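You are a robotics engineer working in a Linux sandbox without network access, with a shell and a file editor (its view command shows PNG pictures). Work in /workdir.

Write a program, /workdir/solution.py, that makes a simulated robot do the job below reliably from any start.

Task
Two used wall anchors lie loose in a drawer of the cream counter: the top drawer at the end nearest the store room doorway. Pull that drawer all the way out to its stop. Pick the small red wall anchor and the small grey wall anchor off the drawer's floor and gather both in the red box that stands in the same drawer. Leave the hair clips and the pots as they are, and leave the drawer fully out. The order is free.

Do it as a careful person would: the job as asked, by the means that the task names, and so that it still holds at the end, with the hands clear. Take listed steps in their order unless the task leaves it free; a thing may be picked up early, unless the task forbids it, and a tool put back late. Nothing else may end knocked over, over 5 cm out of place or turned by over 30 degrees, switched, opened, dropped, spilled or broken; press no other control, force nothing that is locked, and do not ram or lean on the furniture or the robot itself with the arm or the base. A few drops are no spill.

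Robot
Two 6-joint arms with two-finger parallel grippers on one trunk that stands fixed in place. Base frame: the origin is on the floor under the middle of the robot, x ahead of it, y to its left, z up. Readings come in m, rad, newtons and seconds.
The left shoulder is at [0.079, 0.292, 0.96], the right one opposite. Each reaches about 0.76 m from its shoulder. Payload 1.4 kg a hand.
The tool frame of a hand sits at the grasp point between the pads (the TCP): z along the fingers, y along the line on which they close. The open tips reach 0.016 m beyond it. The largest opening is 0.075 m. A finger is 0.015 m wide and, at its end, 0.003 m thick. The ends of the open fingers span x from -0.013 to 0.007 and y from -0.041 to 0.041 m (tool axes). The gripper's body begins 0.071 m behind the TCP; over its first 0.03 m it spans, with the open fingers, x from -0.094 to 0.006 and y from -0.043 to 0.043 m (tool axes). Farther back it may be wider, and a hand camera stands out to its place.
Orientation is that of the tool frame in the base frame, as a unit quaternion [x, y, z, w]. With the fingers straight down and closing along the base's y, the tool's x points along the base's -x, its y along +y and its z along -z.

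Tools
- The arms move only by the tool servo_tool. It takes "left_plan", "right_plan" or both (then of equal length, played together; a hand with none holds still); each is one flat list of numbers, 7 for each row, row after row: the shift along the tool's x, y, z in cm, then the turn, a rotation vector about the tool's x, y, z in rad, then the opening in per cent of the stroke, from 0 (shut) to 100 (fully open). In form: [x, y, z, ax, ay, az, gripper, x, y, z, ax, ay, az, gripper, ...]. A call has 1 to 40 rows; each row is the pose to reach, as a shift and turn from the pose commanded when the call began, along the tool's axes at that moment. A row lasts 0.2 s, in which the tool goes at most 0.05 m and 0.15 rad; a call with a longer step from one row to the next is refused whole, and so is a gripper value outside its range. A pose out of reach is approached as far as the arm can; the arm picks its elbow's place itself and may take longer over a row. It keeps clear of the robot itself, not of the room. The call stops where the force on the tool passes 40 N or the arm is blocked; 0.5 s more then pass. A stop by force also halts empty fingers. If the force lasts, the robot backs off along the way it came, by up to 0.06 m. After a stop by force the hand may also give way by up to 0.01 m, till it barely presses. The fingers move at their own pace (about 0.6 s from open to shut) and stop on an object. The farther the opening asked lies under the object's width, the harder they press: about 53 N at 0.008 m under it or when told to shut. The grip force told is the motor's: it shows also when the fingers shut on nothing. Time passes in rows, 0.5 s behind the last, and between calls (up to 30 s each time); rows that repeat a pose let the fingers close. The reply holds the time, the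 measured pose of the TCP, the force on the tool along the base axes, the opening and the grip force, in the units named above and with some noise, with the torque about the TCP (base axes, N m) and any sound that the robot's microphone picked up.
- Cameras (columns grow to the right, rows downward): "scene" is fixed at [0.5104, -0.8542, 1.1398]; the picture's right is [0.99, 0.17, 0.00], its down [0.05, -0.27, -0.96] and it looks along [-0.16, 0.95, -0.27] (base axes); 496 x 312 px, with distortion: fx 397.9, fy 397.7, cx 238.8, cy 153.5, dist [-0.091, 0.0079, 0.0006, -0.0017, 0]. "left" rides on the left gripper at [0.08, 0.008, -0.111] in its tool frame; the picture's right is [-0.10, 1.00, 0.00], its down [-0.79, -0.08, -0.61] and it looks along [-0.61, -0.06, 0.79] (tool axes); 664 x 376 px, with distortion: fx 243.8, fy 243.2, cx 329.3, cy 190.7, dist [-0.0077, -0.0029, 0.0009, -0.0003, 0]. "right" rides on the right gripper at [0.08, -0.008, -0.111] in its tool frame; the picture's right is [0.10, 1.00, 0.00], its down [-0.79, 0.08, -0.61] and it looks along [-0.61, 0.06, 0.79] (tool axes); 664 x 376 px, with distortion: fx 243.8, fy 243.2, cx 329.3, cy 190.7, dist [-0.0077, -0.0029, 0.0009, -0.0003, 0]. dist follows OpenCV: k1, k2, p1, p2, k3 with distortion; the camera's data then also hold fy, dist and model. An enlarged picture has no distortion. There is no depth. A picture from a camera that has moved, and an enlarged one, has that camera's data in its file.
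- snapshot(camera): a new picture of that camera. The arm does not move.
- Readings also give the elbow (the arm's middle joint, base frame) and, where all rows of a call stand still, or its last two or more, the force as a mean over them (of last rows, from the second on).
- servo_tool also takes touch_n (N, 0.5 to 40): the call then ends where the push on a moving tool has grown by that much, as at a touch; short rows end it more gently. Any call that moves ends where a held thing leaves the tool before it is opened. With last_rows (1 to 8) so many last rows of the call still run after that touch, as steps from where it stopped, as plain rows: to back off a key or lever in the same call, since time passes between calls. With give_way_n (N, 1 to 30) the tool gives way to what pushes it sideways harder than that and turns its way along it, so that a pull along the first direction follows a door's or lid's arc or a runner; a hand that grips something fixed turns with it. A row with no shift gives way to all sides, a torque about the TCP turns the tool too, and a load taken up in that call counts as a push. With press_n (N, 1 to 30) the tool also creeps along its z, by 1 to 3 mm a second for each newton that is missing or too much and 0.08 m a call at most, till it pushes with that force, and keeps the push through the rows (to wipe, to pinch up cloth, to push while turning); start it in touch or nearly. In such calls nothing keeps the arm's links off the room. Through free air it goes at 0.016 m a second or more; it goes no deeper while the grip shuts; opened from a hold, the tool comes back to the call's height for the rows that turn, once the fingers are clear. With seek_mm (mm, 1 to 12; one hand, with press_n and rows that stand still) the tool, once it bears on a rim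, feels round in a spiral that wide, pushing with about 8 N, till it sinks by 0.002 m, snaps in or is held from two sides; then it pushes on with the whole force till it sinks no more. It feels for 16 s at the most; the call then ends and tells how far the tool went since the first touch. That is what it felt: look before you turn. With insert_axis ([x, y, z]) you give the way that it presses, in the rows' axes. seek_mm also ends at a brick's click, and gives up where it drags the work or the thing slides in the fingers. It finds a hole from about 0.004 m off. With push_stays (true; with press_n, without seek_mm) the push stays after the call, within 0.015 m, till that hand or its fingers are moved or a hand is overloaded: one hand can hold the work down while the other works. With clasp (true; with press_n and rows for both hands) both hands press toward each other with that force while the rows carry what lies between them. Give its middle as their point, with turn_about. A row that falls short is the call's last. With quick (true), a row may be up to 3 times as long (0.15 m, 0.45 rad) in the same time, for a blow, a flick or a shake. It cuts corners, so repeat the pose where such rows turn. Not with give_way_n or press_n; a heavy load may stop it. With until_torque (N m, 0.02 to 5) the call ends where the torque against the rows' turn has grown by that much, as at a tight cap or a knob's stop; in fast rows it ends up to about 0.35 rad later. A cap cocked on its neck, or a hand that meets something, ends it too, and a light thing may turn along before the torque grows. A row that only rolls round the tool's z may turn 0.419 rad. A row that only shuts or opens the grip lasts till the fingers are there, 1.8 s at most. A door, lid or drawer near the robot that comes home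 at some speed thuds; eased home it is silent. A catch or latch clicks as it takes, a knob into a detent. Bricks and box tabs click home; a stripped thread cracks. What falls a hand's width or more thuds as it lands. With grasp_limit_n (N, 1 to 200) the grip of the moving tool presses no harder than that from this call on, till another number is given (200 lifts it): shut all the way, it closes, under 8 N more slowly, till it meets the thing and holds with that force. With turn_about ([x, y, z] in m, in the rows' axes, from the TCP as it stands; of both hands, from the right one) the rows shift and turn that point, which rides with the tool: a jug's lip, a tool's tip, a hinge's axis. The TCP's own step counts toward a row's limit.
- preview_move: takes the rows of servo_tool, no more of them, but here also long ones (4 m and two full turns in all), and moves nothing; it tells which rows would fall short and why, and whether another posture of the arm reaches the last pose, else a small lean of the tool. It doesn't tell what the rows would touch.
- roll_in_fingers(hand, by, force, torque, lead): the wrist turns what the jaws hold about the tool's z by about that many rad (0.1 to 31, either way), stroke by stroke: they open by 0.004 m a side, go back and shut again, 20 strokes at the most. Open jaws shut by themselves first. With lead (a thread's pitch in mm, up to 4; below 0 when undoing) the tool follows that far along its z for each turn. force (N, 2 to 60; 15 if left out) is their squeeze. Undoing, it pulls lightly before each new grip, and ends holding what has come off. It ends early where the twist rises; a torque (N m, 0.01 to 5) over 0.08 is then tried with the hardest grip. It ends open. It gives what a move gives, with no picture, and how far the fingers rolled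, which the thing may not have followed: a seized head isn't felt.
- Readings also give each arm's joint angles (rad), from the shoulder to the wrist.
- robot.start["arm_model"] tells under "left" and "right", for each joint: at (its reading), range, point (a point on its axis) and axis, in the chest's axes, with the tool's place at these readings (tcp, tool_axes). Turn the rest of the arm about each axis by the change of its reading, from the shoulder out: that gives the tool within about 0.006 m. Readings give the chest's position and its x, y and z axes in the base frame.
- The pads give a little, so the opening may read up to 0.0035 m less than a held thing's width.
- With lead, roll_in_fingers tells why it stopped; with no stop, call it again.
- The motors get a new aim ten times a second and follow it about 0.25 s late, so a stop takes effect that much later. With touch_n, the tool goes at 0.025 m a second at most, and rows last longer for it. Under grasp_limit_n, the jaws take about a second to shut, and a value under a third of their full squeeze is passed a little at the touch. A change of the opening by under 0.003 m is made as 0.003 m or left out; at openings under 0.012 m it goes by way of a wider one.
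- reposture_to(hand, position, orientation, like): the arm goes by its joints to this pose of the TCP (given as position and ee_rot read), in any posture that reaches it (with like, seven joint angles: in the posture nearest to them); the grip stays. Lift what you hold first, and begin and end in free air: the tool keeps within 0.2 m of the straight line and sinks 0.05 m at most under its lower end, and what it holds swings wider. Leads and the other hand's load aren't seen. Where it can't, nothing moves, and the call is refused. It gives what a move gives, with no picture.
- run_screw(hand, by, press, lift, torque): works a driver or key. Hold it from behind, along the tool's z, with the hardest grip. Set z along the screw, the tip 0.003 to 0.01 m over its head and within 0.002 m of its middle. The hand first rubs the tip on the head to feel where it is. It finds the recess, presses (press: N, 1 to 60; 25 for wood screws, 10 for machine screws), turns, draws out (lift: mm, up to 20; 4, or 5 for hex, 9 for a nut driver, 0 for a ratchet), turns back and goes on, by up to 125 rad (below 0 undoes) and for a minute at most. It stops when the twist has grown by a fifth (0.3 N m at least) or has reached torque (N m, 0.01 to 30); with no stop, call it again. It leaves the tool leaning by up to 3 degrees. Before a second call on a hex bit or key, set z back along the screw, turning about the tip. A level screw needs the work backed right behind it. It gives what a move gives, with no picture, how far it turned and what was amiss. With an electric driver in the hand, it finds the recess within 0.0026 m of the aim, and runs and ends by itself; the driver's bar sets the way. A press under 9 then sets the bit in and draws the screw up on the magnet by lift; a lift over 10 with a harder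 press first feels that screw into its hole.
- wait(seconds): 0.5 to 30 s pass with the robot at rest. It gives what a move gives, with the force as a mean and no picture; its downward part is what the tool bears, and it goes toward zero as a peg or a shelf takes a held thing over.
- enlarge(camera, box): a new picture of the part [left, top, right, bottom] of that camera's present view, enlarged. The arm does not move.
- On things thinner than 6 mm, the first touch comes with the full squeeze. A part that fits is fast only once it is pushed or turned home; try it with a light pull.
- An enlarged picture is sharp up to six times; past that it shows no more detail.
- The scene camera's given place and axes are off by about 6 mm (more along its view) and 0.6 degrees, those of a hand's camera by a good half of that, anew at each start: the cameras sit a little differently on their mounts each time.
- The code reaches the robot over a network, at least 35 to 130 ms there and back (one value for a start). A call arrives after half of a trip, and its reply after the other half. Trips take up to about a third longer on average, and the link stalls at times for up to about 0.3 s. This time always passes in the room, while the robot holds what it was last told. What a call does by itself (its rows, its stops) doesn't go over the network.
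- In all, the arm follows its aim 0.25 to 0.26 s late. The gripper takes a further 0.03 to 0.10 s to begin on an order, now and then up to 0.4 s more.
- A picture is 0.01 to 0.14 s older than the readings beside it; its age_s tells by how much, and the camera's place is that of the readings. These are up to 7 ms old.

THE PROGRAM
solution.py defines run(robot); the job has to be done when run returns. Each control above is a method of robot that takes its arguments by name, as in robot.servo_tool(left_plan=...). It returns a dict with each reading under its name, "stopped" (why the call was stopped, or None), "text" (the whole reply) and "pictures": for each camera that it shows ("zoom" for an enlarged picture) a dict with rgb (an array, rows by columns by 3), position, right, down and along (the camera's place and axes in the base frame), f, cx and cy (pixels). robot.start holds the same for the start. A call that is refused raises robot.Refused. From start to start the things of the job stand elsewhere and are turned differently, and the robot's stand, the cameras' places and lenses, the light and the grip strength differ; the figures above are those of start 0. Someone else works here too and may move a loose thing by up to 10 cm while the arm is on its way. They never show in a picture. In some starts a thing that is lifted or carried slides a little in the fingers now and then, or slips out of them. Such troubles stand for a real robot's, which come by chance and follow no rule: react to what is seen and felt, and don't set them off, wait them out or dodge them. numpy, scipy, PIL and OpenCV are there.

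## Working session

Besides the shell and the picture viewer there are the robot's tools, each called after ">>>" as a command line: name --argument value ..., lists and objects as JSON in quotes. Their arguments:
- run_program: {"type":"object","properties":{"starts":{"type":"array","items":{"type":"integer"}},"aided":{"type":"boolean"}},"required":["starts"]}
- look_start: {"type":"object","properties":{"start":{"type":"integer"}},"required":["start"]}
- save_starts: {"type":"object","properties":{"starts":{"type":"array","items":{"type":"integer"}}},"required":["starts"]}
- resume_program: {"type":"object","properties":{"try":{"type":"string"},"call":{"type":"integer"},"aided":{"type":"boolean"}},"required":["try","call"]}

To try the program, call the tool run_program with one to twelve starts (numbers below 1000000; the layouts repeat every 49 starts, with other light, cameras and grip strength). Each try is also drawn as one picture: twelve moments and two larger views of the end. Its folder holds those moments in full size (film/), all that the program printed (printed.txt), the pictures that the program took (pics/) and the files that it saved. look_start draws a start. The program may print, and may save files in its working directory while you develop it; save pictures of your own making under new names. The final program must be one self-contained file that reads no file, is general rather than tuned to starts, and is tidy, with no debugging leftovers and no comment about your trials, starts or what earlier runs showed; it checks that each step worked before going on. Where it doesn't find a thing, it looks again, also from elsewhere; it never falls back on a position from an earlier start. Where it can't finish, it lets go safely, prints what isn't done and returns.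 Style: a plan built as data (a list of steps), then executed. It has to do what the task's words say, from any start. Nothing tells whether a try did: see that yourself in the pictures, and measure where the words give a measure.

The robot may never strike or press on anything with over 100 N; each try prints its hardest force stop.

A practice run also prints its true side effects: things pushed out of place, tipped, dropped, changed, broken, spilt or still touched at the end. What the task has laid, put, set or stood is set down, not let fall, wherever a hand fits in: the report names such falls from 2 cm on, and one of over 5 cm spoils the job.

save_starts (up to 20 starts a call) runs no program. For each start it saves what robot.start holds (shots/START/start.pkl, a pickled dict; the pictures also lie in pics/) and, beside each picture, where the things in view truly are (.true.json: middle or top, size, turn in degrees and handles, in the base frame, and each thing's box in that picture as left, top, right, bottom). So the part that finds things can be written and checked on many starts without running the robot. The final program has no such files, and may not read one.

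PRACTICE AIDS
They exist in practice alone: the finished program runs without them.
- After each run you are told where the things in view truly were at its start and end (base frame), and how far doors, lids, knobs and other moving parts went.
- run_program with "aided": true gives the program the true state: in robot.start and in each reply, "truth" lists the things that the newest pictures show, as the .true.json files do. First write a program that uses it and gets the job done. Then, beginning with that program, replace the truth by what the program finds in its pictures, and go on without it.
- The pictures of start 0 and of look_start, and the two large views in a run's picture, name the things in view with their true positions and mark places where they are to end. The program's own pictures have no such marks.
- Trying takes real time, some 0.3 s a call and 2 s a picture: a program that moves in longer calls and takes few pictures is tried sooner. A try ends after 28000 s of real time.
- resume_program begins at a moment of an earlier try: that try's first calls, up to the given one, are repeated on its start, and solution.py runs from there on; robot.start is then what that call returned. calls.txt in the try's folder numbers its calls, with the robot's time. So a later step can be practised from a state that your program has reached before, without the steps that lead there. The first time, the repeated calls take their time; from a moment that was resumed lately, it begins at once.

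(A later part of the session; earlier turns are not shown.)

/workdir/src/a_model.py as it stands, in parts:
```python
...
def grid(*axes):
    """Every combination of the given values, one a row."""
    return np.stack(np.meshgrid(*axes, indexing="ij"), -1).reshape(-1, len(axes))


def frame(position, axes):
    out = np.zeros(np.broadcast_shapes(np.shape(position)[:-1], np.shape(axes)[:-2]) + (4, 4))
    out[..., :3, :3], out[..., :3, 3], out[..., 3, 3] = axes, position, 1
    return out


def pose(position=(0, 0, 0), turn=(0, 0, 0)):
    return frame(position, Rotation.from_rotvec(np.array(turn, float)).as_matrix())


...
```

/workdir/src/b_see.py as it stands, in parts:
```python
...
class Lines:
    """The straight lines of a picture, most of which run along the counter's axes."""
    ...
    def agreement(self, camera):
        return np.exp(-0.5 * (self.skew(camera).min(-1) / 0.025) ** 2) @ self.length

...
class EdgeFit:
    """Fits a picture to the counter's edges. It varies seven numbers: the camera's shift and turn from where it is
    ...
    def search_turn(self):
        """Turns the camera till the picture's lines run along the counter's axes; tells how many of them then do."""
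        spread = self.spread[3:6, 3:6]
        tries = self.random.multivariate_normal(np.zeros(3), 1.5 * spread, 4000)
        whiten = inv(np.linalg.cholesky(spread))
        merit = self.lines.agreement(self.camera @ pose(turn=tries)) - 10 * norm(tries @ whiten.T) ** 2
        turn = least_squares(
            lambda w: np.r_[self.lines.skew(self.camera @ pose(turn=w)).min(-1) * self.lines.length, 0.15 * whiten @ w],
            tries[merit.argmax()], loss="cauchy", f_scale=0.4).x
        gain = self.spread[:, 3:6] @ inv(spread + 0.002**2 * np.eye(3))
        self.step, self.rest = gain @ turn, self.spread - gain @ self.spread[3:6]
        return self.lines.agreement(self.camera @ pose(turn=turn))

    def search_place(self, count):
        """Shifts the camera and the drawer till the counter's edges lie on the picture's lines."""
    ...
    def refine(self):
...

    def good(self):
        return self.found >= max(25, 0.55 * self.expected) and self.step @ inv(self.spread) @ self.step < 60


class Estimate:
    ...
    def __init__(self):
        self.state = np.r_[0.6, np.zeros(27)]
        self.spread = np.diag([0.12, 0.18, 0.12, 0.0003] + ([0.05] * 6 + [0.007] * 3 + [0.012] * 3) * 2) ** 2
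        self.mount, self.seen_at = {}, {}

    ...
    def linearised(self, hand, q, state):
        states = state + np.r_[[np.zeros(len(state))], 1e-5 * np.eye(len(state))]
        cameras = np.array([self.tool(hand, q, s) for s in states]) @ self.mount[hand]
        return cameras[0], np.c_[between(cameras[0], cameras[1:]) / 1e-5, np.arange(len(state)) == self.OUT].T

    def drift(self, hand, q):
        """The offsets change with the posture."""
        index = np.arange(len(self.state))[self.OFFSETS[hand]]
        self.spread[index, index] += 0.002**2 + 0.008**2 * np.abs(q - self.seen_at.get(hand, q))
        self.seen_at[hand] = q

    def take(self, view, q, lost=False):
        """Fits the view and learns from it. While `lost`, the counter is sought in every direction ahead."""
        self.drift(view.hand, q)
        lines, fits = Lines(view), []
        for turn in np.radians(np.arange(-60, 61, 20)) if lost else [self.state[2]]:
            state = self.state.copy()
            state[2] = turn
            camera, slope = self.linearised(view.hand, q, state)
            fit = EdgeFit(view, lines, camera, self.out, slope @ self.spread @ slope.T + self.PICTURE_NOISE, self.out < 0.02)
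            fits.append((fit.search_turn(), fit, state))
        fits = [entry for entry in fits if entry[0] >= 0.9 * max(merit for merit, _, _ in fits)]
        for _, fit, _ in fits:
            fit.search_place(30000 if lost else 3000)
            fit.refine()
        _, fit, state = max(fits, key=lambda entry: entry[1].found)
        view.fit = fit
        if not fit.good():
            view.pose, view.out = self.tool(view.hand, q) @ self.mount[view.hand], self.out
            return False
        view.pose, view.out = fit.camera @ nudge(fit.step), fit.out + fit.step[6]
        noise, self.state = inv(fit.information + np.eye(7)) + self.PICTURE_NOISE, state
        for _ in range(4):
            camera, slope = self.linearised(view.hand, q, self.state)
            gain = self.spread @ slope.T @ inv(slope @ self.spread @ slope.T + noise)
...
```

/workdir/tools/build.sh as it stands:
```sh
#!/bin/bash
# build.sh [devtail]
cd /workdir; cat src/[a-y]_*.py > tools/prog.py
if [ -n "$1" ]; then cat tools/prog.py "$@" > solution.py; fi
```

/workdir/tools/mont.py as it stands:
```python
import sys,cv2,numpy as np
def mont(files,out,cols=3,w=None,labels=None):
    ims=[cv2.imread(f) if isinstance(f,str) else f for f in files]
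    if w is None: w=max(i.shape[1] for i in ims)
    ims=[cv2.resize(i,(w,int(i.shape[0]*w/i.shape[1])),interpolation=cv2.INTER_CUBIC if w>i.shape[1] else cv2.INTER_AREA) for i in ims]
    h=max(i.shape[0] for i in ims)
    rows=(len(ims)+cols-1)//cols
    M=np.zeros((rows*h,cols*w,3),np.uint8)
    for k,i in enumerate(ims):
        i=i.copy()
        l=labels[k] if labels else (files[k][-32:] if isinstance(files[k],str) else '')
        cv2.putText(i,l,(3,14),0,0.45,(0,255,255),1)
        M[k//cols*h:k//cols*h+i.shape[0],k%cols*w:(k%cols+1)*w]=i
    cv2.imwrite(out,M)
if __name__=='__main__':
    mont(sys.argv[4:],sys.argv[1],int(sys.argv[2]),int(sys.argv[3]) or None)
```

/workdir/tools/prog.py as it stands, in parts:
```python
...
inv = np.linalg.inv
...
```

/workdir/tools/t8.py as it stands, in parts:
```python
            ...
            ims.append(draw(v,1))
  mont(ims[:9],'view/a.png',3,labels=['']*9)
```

```bash
cd /workdir; python3 - <<'E'
import re
s=open('src/b_see.py').read()
old=s[s.index("    def take(self"):s.index("        view.fit = fit")]
new='''    def likely_turns(self, view, lines):
        """The ways the counter may face, from the directions of the picture's lines."""
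        tilt = np.arange(-0.15, 0.16, 0.025)
        tries = grid(np.arange(-np.pi / 4, np.pi / 4, 0.025), tilt, tilt)
        cameras = frame(np.zeros(3), Rotation.from_euler("ZYX", tries).as_matrix()) @ view.told
        turns = np.pi / 2 * np.arange(-1, 2) - tries[lines.agreement(cameras).argmax(), 0]
        return turns[np.abs(turns) < 1.3]

    def take(self, view, q, lost=False):
        """Fits the view and learns from it. While `lost`, the counter is sought in every direction ahead."""
        self.drift(view.hand, q)
        lines, fits = Lines(view), []
        for turn, tries in product(self.likely_turns(view, lines), [30000]) if lost else product([self.state[2]], [0, 3000]):
            state = np.r_[self.state[:2], turn, self.state[3:]]
            camera, slope = self.linearised(view.hand, q, state)
            fit = EdgeFit(view, lines, camera, self.out, slope @ self.spread @ slope.T + self.PICTURE_NOISE, self.out < 0.02)
            fit.search_turn()
            if tries:
                fit.search_place(tries)
            fit.refine()
            fits.append((fit, state))
        fit, state = max(fits, key=lambda entry: entry[0].found - entry[0].surprise())
'''
s=s.replace(old,new)
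s=s.replace('''    def good(self):
        return self.found >= max(25, 0.55 * self.expected) and self.step @ inv(self.spread) @ self.step < 60
''','''    def surprise(self):
        return self.step @ inv(self.spread) @ self.step

    def good(self):
        return self.found >= max(25, 0.55 * self.expected) and self.surprise() < 60
''')
s=s.replace('''        return self.lines.agreement(self.camera @ pose(turn=turn))
''','').replace("axes; tells how many of them then do.","axes.").replace("[0.12, 0.18, 0.12, 0.0003]","[0.12, 0.18, 0.2, 0.0003]")
open('src/b_see.py','w').write(s)
E
tools/build.sh; python3 tools/t8.py 15 2 20 | cut -c1-150 | grep -E "rep00[347]"; sed -i 's/mont(ims\[:9\]/mont(ims[-9:]/' tools/t8.py;  python3 tools/t8.py 4
```

```text
rep003.pkl left True 240 242 chi 1.1 inn [-48.6   3.7  -1.2] [ 2.7 -0.6 -0.7] x [635.4 -11.4] -1.2 out -0.0000 0.0 [ 0.1  0.2  0.1  1.8 -1.8  0.3] 3.3
rep004.pkl right True 198 198 chi 2.0 inn [-18.4   3.4   9.8] [-3.6 -2.1  4. ] x [651.7  10.6] 1.8 out -0.0000 0.0 [ 0.3 -1.3 -0.5 -2.3 -0.5  1.3] 1.2
rep007.pkl left True 157 182 chi 1.3 inn [ 4.3  0.  -0.9] [ 0.1 -0.2  0.2] x [650.8   8.8] 1.4 out -0.0000 0.0 [-1.6  0.9 -1.2  2.5 -1.7  1. ] 0.9s
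rep003.pkl left True 247 249 chi 2.0 inn [51.7  6.9 -5.9] [ 4.  -0.8 -0.9] x [534.4 -10.8] -0.8 out 0.0000 0.0 [-0.2  0.7  0.5  2.1 -2.4  0.6] 3.1s
rep004.pkl right True 192 192 chi 0.6 inn [-15.1  -8.1   2.7] [-0.8 -2.7  0.5] x [544.9   1.3] 1.2 out 0.0000 0.0 [-0.1 -0.4 -0.  -0.1  1.1  0.1] 1.1s
rep007.pkl left True 153 183 chi 2.5 inn [8.6 3.  0.7] [ 0.3 -0.6  0.4] x [543.9   2.2] 0.7 out 0.0000 0.0 [-2.3  0.5  0.2  2.3 -3.2 -0.4] 0.8s
rep003.pkl left True 194 198 chi 1.2 inn [  87.1 -271.5    6.2] [-2.5 -0.1 -0.7] x [539.9 113.1] -43.9 out 0.0000 0.0 [ 0.1 -0.5 -0.6 -1.4  0.4  0. ] 
rep004.pkl right True 94 160 chi 4.0 inn [-2.1 -7.8 28.4] [-2.7  3.8 -1.6] x [541.3 114.5] -44.5 out -0.0000 0.0 [ 1.2 -2.6 -1.7  1.6 -0.2 -2.5] 1.1s
rep007.pkl left True 149 163 chi 1.7 inn [-4.9  0.2  1.2] [-0.  -0.  -0.2] x [542.8 112.2] -44.7 out -0.0000 0.0 [-0.5 -0.   0.  -2.5 -0.5 -1.1] 1.2s
4 right mount [ 5.8  0.  -2.8] [[0.527, 0.173, 0.771]] [-0.71, -0.71, 0.0]
4 left mount [-1.3 -1.2  1. ] [[0.527, 0.173, 0.771]] [-0.71, -0.71, 0.0]
rep003.pkl left True 147 170 chi 3.7 inn [134.9 -24.4  -3.1] [2.2 1.4 4.2] x [521.5 188.3] 48.8 out 0.0000 0.0 [ 0.3  0.8  0.3  2.4  2.5 -1.6] 6.4s
rep004.pkl right True 166 166 chi 2.8 inn [  8.9 -13.6  -2.3] [ 1.8  4.8 -5.3] x [517.4 173.8] 45.4 out 0.0000 0.0 [ 0.8  0.1  0.4  1.8  0.4 -2.8] 1.1s
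rep007.pkl left True 156 181 chi 2.5 inn [ 2.1 -3.6  1.1] [ 0.5 -0.8 -0.1] x [517.2 177.9] 45.2 out -0.0000 0.0 [ 0.6 -0.5  0.2  3.   1.5 -5. ] 0.9s
rep009.pkl left True 165 206 chi 1.9 inn [-0.1 -0.2 -0.1] [ 0.3 -0.3  0. ] x [516.4 179. ] 45.3 out -0.0000 0.0 [ 0.5 -0.6  0.2  3.5  1.5 -4.9] 0.9s
rep011.pkl left True 143 201 chi 1.0 inn [-0.4 -0.4 -0.8] [ 0.1  0.  -0. ] x [516.4 179.1] 45.3 out 0.0000 0.0 [ 0.6 -0.6  0.1  3.6  1.6 -4.9] 0.7s
rep013.pkl left True 146 194 chi 5.3 inn [-0.9  0.   2.1] [ 0.1  0.  -0.1] x [515.8 179.9] 45.4 out 0.0000 -0.0 [ 0.5 -0.8  0.3  3.7  1.7 -4.7] 0.7s
rep019.pkl left True 277 296 chi 5.9 inn [ 2.5 -1.8 -2.2] [-0.7 -0.   0. ] x [515.7 180.4] 45.4 out 0.2914 0.2926 [ 0.5 -0.4  0.6  3.   2.4 -4.9] 1.2s
rep028.pkl left True 215 237 chi 4.7 inn [ 1.2 -0.4 -0.6] [-0.3  0.1 -0.3] x [515.8 179.9] 45.3 out 0.3033 0.3047 [ 0.4 -0.1  0.6  3.   2.5 -4.7] 1.0s
rep030.pkl left True 154 196 chi 6.5 inn [-2.7 -0.8 -0.2] [-0.2 -0.3 -0.1] x [516.7 179.2] 45.2 out 0.3046 0.3047 [ 0.6  0.3  0.3  3.   2.3 -4.8] 1.5s
rep032.pkl left True 155 183 chi 31.5 inn [-0.3 -9.7  0.1] [-0.4  0.  -0.2] x [510.  183.9] 46.1 out 0.3050 0.3047 [ 0.7 -0.4  1.8  1.5  2.1 -3.6] 1.1s
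```

View /workdir/view/a.png

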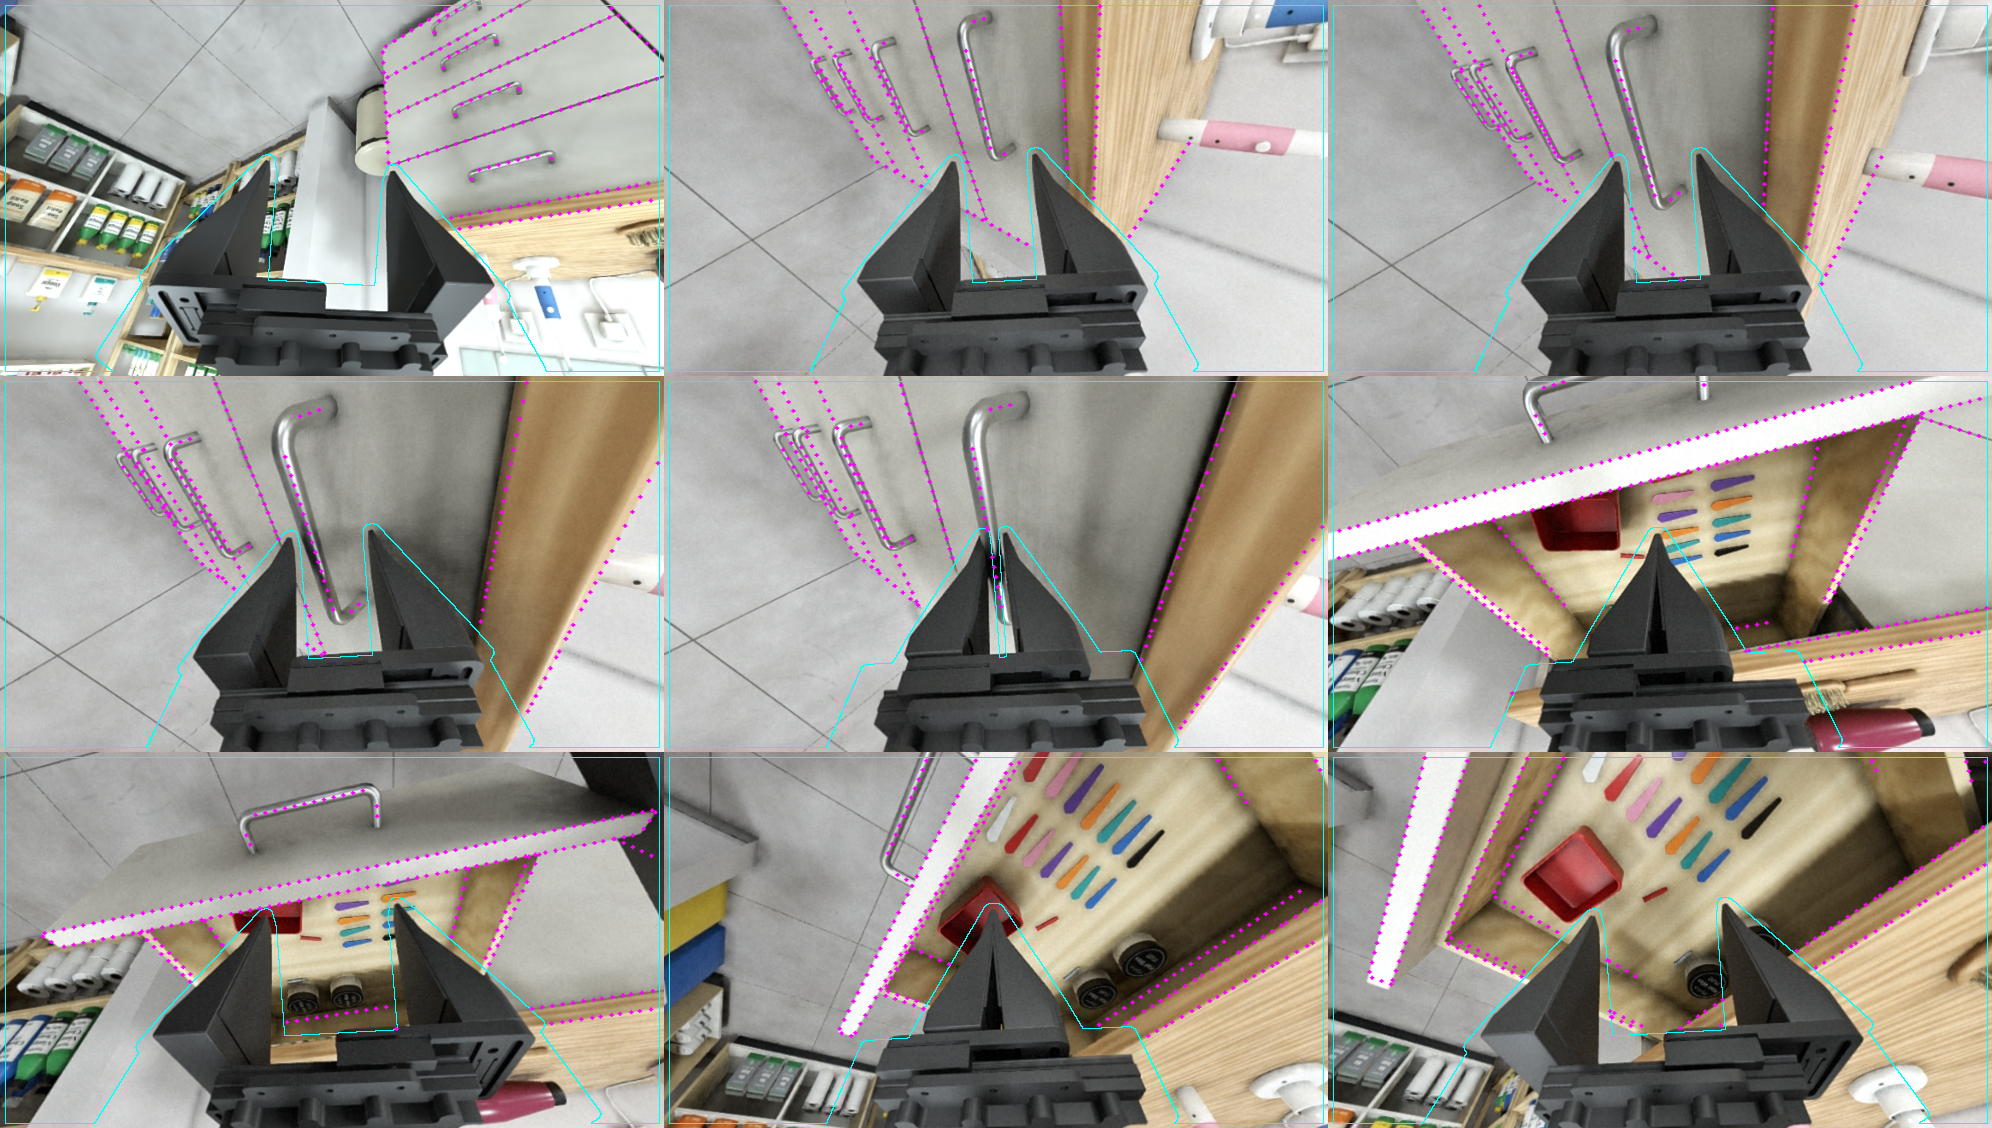

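```bash
cd /workdir; cat > /tmp/dbg.py <<'E'
import sys;sys.path.insert(0,'tools')
import prog,numpy as np,runpy
o=prog.EdgeFit.refine
def r(s):
    a=s.step.copy();o(s);print('   ',(a*1000).round(1),(s.step*1000).round(1),s.found,s.expected,round(s.surprise(),1),(np.sqrt(np.diag(s.spread))*1000).round(1))
prog.EdgeFit.refine=r
sys.argv=['t8','4'];runpy.run_path('tools/t8.py',run_name='__main__')
E
python3 /tmp/dbg.py | tail -12 | cut -c1-200
```

```text
    [ -0.5   1.6   0.8 -28.1 -20.2  -9.   -0. ] [ -1.8  -0.4  -2.7 -12.5  -9.4  -4.1  11.3] 180 286 8.3 [ 2.3  2.2  2.4  7.7 14.  11.5  8. ]
    [  3.4   0.    0.1 -27.7 -18.2  -8.4 -12.2] [ -1.4  -1.2   3.4 -13.   -0.1   0.5  -9.1] 277 296 5.9 [ 2.3  2.2  2.4  7.7 14.  11.5  8. ]
rep019.pkl left True 277 296 chi 5.9 inn [ 2.5 -1.8 -2.2] [-0.7 -0.   0. ] x [515.7 180.4] 45.4 out 0.2914 0.2926 [ 0.5 -0.4  0.6  3.   2.4 -4.9] 1.1s
    [-1.   0.9 -0.5 -6.8 -5.1 -9.7  0. ] [ -1.9   2.6   2.9  -3.    8.3 -10.9   4.1] 121 256 7.6 [1.4 1.9 1.7 4.1 5.8 6.1 8. ]
    [ -0.5   1.6  -0.9  -8.1  -4.   -8.  -11.2] [-0.5 -0.2  1.3 -5.6  2.3 -4.8 -9.4] 215 237 4.7 [1.4 1.9 1.7 4.1 5.8 6.1 8. ]
rep028.pkl left True 215 237 chi 4.7 inn [ 1.2 -0.4 -0.6] [-0.3  0.1 -0.3] x [515.8 179.9] 45.3 out 0.3033 0.3047 [ 0.4 -0.1  0.6  3.   2.5 -4.7] 1.1s
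    [ -0.1   2.7  -2.2 -17.6 -11.8  -9.3  -0.2] [-1.9 -1.1 -0.5 -3.  -5.7 -0.9  2.3] 154 196 6.5 [1.9 1.5 1.6 5.8 6.7 7.9 1.2]
    [ -1.4   1.2  -0.3 -17.1 -11.2  -7.8   0.7] [-1.9 -1.1 -0.5 -3.  -5.7 -0.9  2.3] 153 196 6.5 [1.9 1.5 1.6 5.8 6.7 7.9 1.2]
rep030.pkl left True 154 196 chi 6.5 inn [-2.7 -0.8 -0.2] [-0.2 -0.3 -0.1] x [516.7 179.2] 45.2 out 0.3046 0.3047 [ 0.6  0.3  0.3  3.   2.3 -4.8] 1.3s
    [  1.2   3.8  -1.6 -25.2  -6.5 -18.1  -0.1] [-6.7  5.   3.9 -7.   0.7 -3.3  1. ] 155 182 31.7 [2.1 1.6 1.6 6.4 5.3 5.7 0.9]
    [  0.2   0.8  -0.4 -23.5  -5.1 -17.5   0.4] [-6.7  5.   3.9 -7.1  0.7 -3.4  0.9] 155 183 31.5 [2.1 1.6 1.6 6.4 5.3 5.7 0.9]
rep032.pkl left True 155 183 chi 31.5 inn [-0.3 -9.7  0.1] [-0.4  0.  -0.2] x [510.  183.9] 46.1 out 0.3050 0.3047 [ 0.7 -0.4  1.8  1.5  2.1 -3.6] 1.1s
```

```bash
cd /workdir; python3 - <<'E'
s=open('src/b_see.py').read()
s=s.replace('''            fit.search_turn()
            if tries:
''','''            if tries:
                fit.search_turn()
''').replace("0.002**2 * np.eye(3)","0.008**2 * np.eye(3)").replace("entry[0].found - entry[0].surprise()","entry[0].found - 2 * entry[0].surprise()").replace("0.15 * whiten @ w","0.5 * whiten @ w")
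open('src/b_see.py','w').write(s)
E
tools/build.sh; python3 /tmp/dbg.py | tail -12 | cut -c1-200;  python3 tools/t8.py 15 2 20 | cut -c1-130
```

```text
    [0. 0. 0. 0. 0. 0. 0.] [  3.3   4.    5.8  11.6 -13.8   7.4  -1.5] 44 189 0.1 [168.4 109.7 107.1  54.8 159.5 166.2   8. ]
    [-330.   -28.4  -14.3   -9.2  516.4 -443.7   -8.2] [-343.8  -13.9    0.9   36.1  591.1 -417.9   -2.1] 99 209 16.9 [168.4 109.7 107.1  54.8 159.5 166.2   8. ]
rep019.pkl left False 99 209 chi 16.9 inn [0. 0. 0.] [  2.1  33.9 -23.9] x [600.   0.] 0.0 out 0.3006 0.2926 [0. 0. 0. 0. 0. 0.] 0.9s
    [0. 0. 0. 0. 0. 0. 0.] [  1.3  10.8   2.8  36.4  13.4 -16.5  -0.9] 45 186 0.5 [171.2 112.1 107.   52.6 159.2 167.4   8. ]
    [-356.1    5.6   25.2  -19.8  514.7 -449.5    0.2] [-353.3   -6.8   14.9  -55.3  488.5 -451.8   -2.6] 67 144 13.4 [171.2 112.1 107.   52.6 159.2 167.4   8. ]
rep028.pkl left False 45 186 chi 0.5 inn [-0. -0. -0.] [ 2.1  0.8 -0.9] x [600.   0.] 0.0 out 0.3006 0.3047 [0. 0. 0. 0. 0. 0.] 0.7s
    [0. 0. 0. 0. 0. 0. 0.] [  6.3 -12.1  -2.2 -20.3 -10.6   3.1   8.3] 87 309 1.4 [191.2  95.6  78.6  79.4 143.7 171.2   8. ]
    [-244.6  135.9  140.1   19.4  452.  -507.9   -4.6] [-242.   136.5  128.7   17.4  430.5 -520.4   -2.8] 95 199 12.6 [191.2  95.6  78.6  79.4 143.7 171.2   8. ]
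rep030.pkl left False 87 309 chi 1.4 inn [ 0. -0.  0.] [-1.2 -0.6  0.2] x [600.   0.] 0.0 out 0.3006 0.3047 [0. 0. 0. 0. 0. 0.] 1.0s
    [0. 0. 0. 0. 0. 0. 0.] [  4.4   6.4   7.   19.5 -17.1   4.   -8. ] 62 271 1.1 [187.3  96.4  78.5  82.7 142.  171.2   8. ]
    [-597.1  113.9   85.     5.9  465.7 -524.1    7.7] [-549.8  198.3  205.7   85.6  609.2 -609.9   -1.7] 49 102 31.9 [187.3  96.4  78.5  82.7 142.  171.2   8. ]
rep032.pkl left False 62 271 chi 1.1 inn [0. 0. 0.] [ 1.1 -1.   0.2] x [600.   0.] 0.0 out 0.3006 0.3047 [0. 0. 0. 0. 0. 0.] 1.0s
15 right mount [ 1.3  1.5 -1. ] [[0.645, 0.0, 0.771]] [-1.0, 0.0, 0.0]
15 left mount [1.5 2.5 3. ] [[0.645, 0.0, 0.771]] [-1.0, 0.0, 0.0]
rep003.pkl left True 240 242 chi 1.1 inn [-48.6   3.7  -1.2] [ 2.7 -0.6 -0.7] x [635.4 -11.4] -1.2 out -0.0000 0.0 [ 0.1  0.2  0.1
rep004.pkl right True 198 198 chi 2.0 inn [-18.4   3.4   9.8] [-3.6 -2.1  4. ] x [651.7  10.6] 1.8 out -0.0000 0.0 [ 0.3 -1.3 -0.5
rep007.pkl left True 157 182 chi 1.3 inn [ 4.3  0.  -0.9] [ 0.1 -0.2  0.2] x [650.8   8.8] 1.4 out -0.0000 0.0 [-1.6  0.9 -1.2  2.
rep009.pkl left True 154 209 chi 0.5 inn [0.5 0.5 1. ] [-0.1  0.2  0. ] x [651.2   8.4] 1.4 out -0.0000 0.0 [-1.6  0.9 -1.3  2.4 -
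rep011.pkl left True 125 182 chi 2.6 inn [-0.6  0.4 -2. ] [-0.1  0.   0.1] x [651.9   7.6] 1.3 out 0.0000 0.0 [-1.6  1.2 -1.6  2.3
rep013.pkl left True 129 181 chi 4.0 inn [0.8 0.1 0. ] [0.  0.3 0.3] x [652.2   7.3] 1.2 out -0.0000 0.0002 [-1.6  1.3 -1.8  2.  -
rep019.pkl left True 308 322 chi 7.3 inn [-0.3  1.3  1.3] [0.3 1.  0.4] x [650.2   7.1] 1.4 out 0.3185 0.3173 [-1.3  1.3 -1.4  2.3
rep028.pkl left True 312 337 chi 2.6 inn [ 0.8  1.2 -0.4] [ 0.1  0.1 -0.3] x [650.1   7.2] 1.4 out 0.3917 0.39 [-1.5  1.1 -1.2  2.
rep030.pkl left True 219 248 chi 4.2 inn [-0.5 -1.6  1.2] [ 0.1 -0.1  0.2] x [649.9   7. ] 1.4 out 0.3914 0.39 [-1.3  1.1 -1.2  2.
rep032.pkl left True 164 205 chi 3.9 inn [ 0.9 -0.8  0. ] [ 0.2  0.  -0. ] x [649.5   6.9] 1.4 out 0.3913 0.39 [-1.3  1.1 -0.7  1.
2 right mount [-0.8 -1.  -0.8] [[0.545, 0.0, 0.771]] [-1.0, 0.0, 0.0]
2 left mount [ 0.3 -1.7 -0.5] [[0.545, 0.0, 0.771]] [-1.0, 0.0, 0.0]
rep003.pkl left True 247 249 chi 2.0 inn [51.7  6.9 -5.9] [ 4.  -0.8 -0.9] x [534.4 -10.8] -0.8 out 0.0000 0.0 [-0.2  0.7  0.5  2.
rep004.pkl right True 192 192 chi 0.6 inn [-15.1  -8.1   2.7] [-0.8 -2.7  0.5] x [544.9   1.3] 1.2 out 0.0000 0.0 [-0.1 -0.4 -0.  
rep007.pkl left True 153 183 chi 2.5 inn [8.6 3.  0.7] [ 0.3 -0.6  0.4] x [543.9   2.2] 0.7 out 0.0000 0.0 [-2.3  0.5  0.2  2.3 -3
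rep009.pkl left True 141 201 chi 1.5 inn [0.4 0.2 0.7] [-0.2 -0.1  0. ] x [543.3   2.8] 0.8 out -0.0000 0.0 [-2.4  0.3  0.4  2.4 -
rep011.pkl left True 112 173 chi 10.7 inn [ 1.1 -0.8  1.8] [-0.1 -0.3  0.4] x [542.2   4. ] 1.1 out -0.0001 -0.0 [-2.3 -0.1  0.6  
rep013.pkl left True 99 168 chi 2.7 inn [-0.2  1.1  0.1] [ 0.2 -0.1 -0.2] x [542.    4.4] 1.1 out -0.0001 -0.0 [-2.4 -0.2  0.7  2.
rep019.pkl left True 308 324 chi 7.9 inn [ 0.4 -0.7 -2. ] [-0.3  1.1  0.3] x [539.    6.1] 1.6 out 0.2561 0.2566 [-2.  -0.3  1.5  
rep030.pkl left True 289 308 chi 2.4 inn [ 0.7 -1.8  0.6] [-0.  -0.1 -0.2] x [539.5   5.6] 1.4 out 0.3902 0.39 [-2.  -0.1  1.2  2.
rep032.pkl left True 203 243 chi 1.9 inn [ 0.  -0.6 -0.1] [-0.3 -0.  -0.1] x [539.8   5.5] 1.4 out 0.3905 0.39 [-2.  -0.1  1.   2.
rep034.pkl left True 165 198 chi 4.3 inn [-2.1  0.7 -2.3] [ 0.4 -0.1 -0.2] x [540.5   5.3] 1.5 out 0.3906 0.39 [-2.   0.3  0.8  2.
20 right mount [-2.8 -1.5 -2. ] [[0.527, 0.11, 0.771]] [-0.71, 0.71, 0.0]
20 left mount [-2. -1.  3.] [[0.527, 0.11, 0.771]] [-0.71, 0.71, 0.0]
rep003.pkl left True 194 198 chi 1.2 inn [  87.1 -271.5    6.2] [-2.5 -0.1 -0.7] x [539.9 113.1] -43.9 out 0.0000 0.0 [ 0.1 -0.5 -
rep004.pkl right True 77 134 chi 3.3 inn [37.  41.1  3.2] [-0.5  4.3 -2.6] x [519.4  84.1] -49.4 out 0.0000 0.0 [-1.4  0.6 -0.6 -0
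rep007.pkl left True 148 163 chi 2.3 inn [-3.2 -0.9 -2.4] [ 0.8  0.7 -0.4] x [520.9  78.6] -49.4 out -0.0000 0.0 [ 3.4 -0.7  0.3 -
rep009.pkl left True 132 184 chi 1.2 inn [-1.3 -1.4 -0.4] [ 0.1  0.  -0.1] x [521.6  78. ] -49.4 out -0.0001 0.0 [ 3.5 -0.5  0.4 -
rep011.pkl left True 104 182 chi 6.4 inn [1.9 1.2 0.7] [ 0.   0.2 -0. ] x [520.4  79. ] -49.5 out -0.0001 0.0 [ 3.3 -0.9  0.5 -1.6
rep013.pkl left True 135 196 chi 1.0 inn [-0.3  0.3 -0.1] [ 0.1  0.2 -0.1] x [520.3  79.2] -49.5 out -0.0001 0.0 [ 3.3 -1.   0.5 -
rep019.pkl left True 291 316 chi 5.0 inn [ 4.2  2.7 -0.7] [-0.3  0.3  0.7] x [520.   80.9] -49.1 out 0.3058 0.3047 [ 3.3 -0.8  0.7
rep028.pkl left True 213 235 chi 2.0 inn [ 1.2  0.5 -0.2] [-0.1 -0.3  0.2] x [520.1  81.4] -49.0 out 0.3057 0.3048 [ 3.3 -0.6  0.7
rep030.pkl left True 316 334 chi 0.9 inn [ 0.2  0.8 -0.3] [ 0.1  0.1 -0.1] x [520.1  82.1] -48.9 out 0.3055 0.3047 [ 3.1 -0.5  0.7
rep032.pkl left True 219 233 chi 0.9 inn [-0.3 -0.  -0.6] [0.1 0.1 0.1] x [520.1  81.6] -49.0 out 0.3055 0.3047 [ 3.2 -0.2  0.7 -2
```

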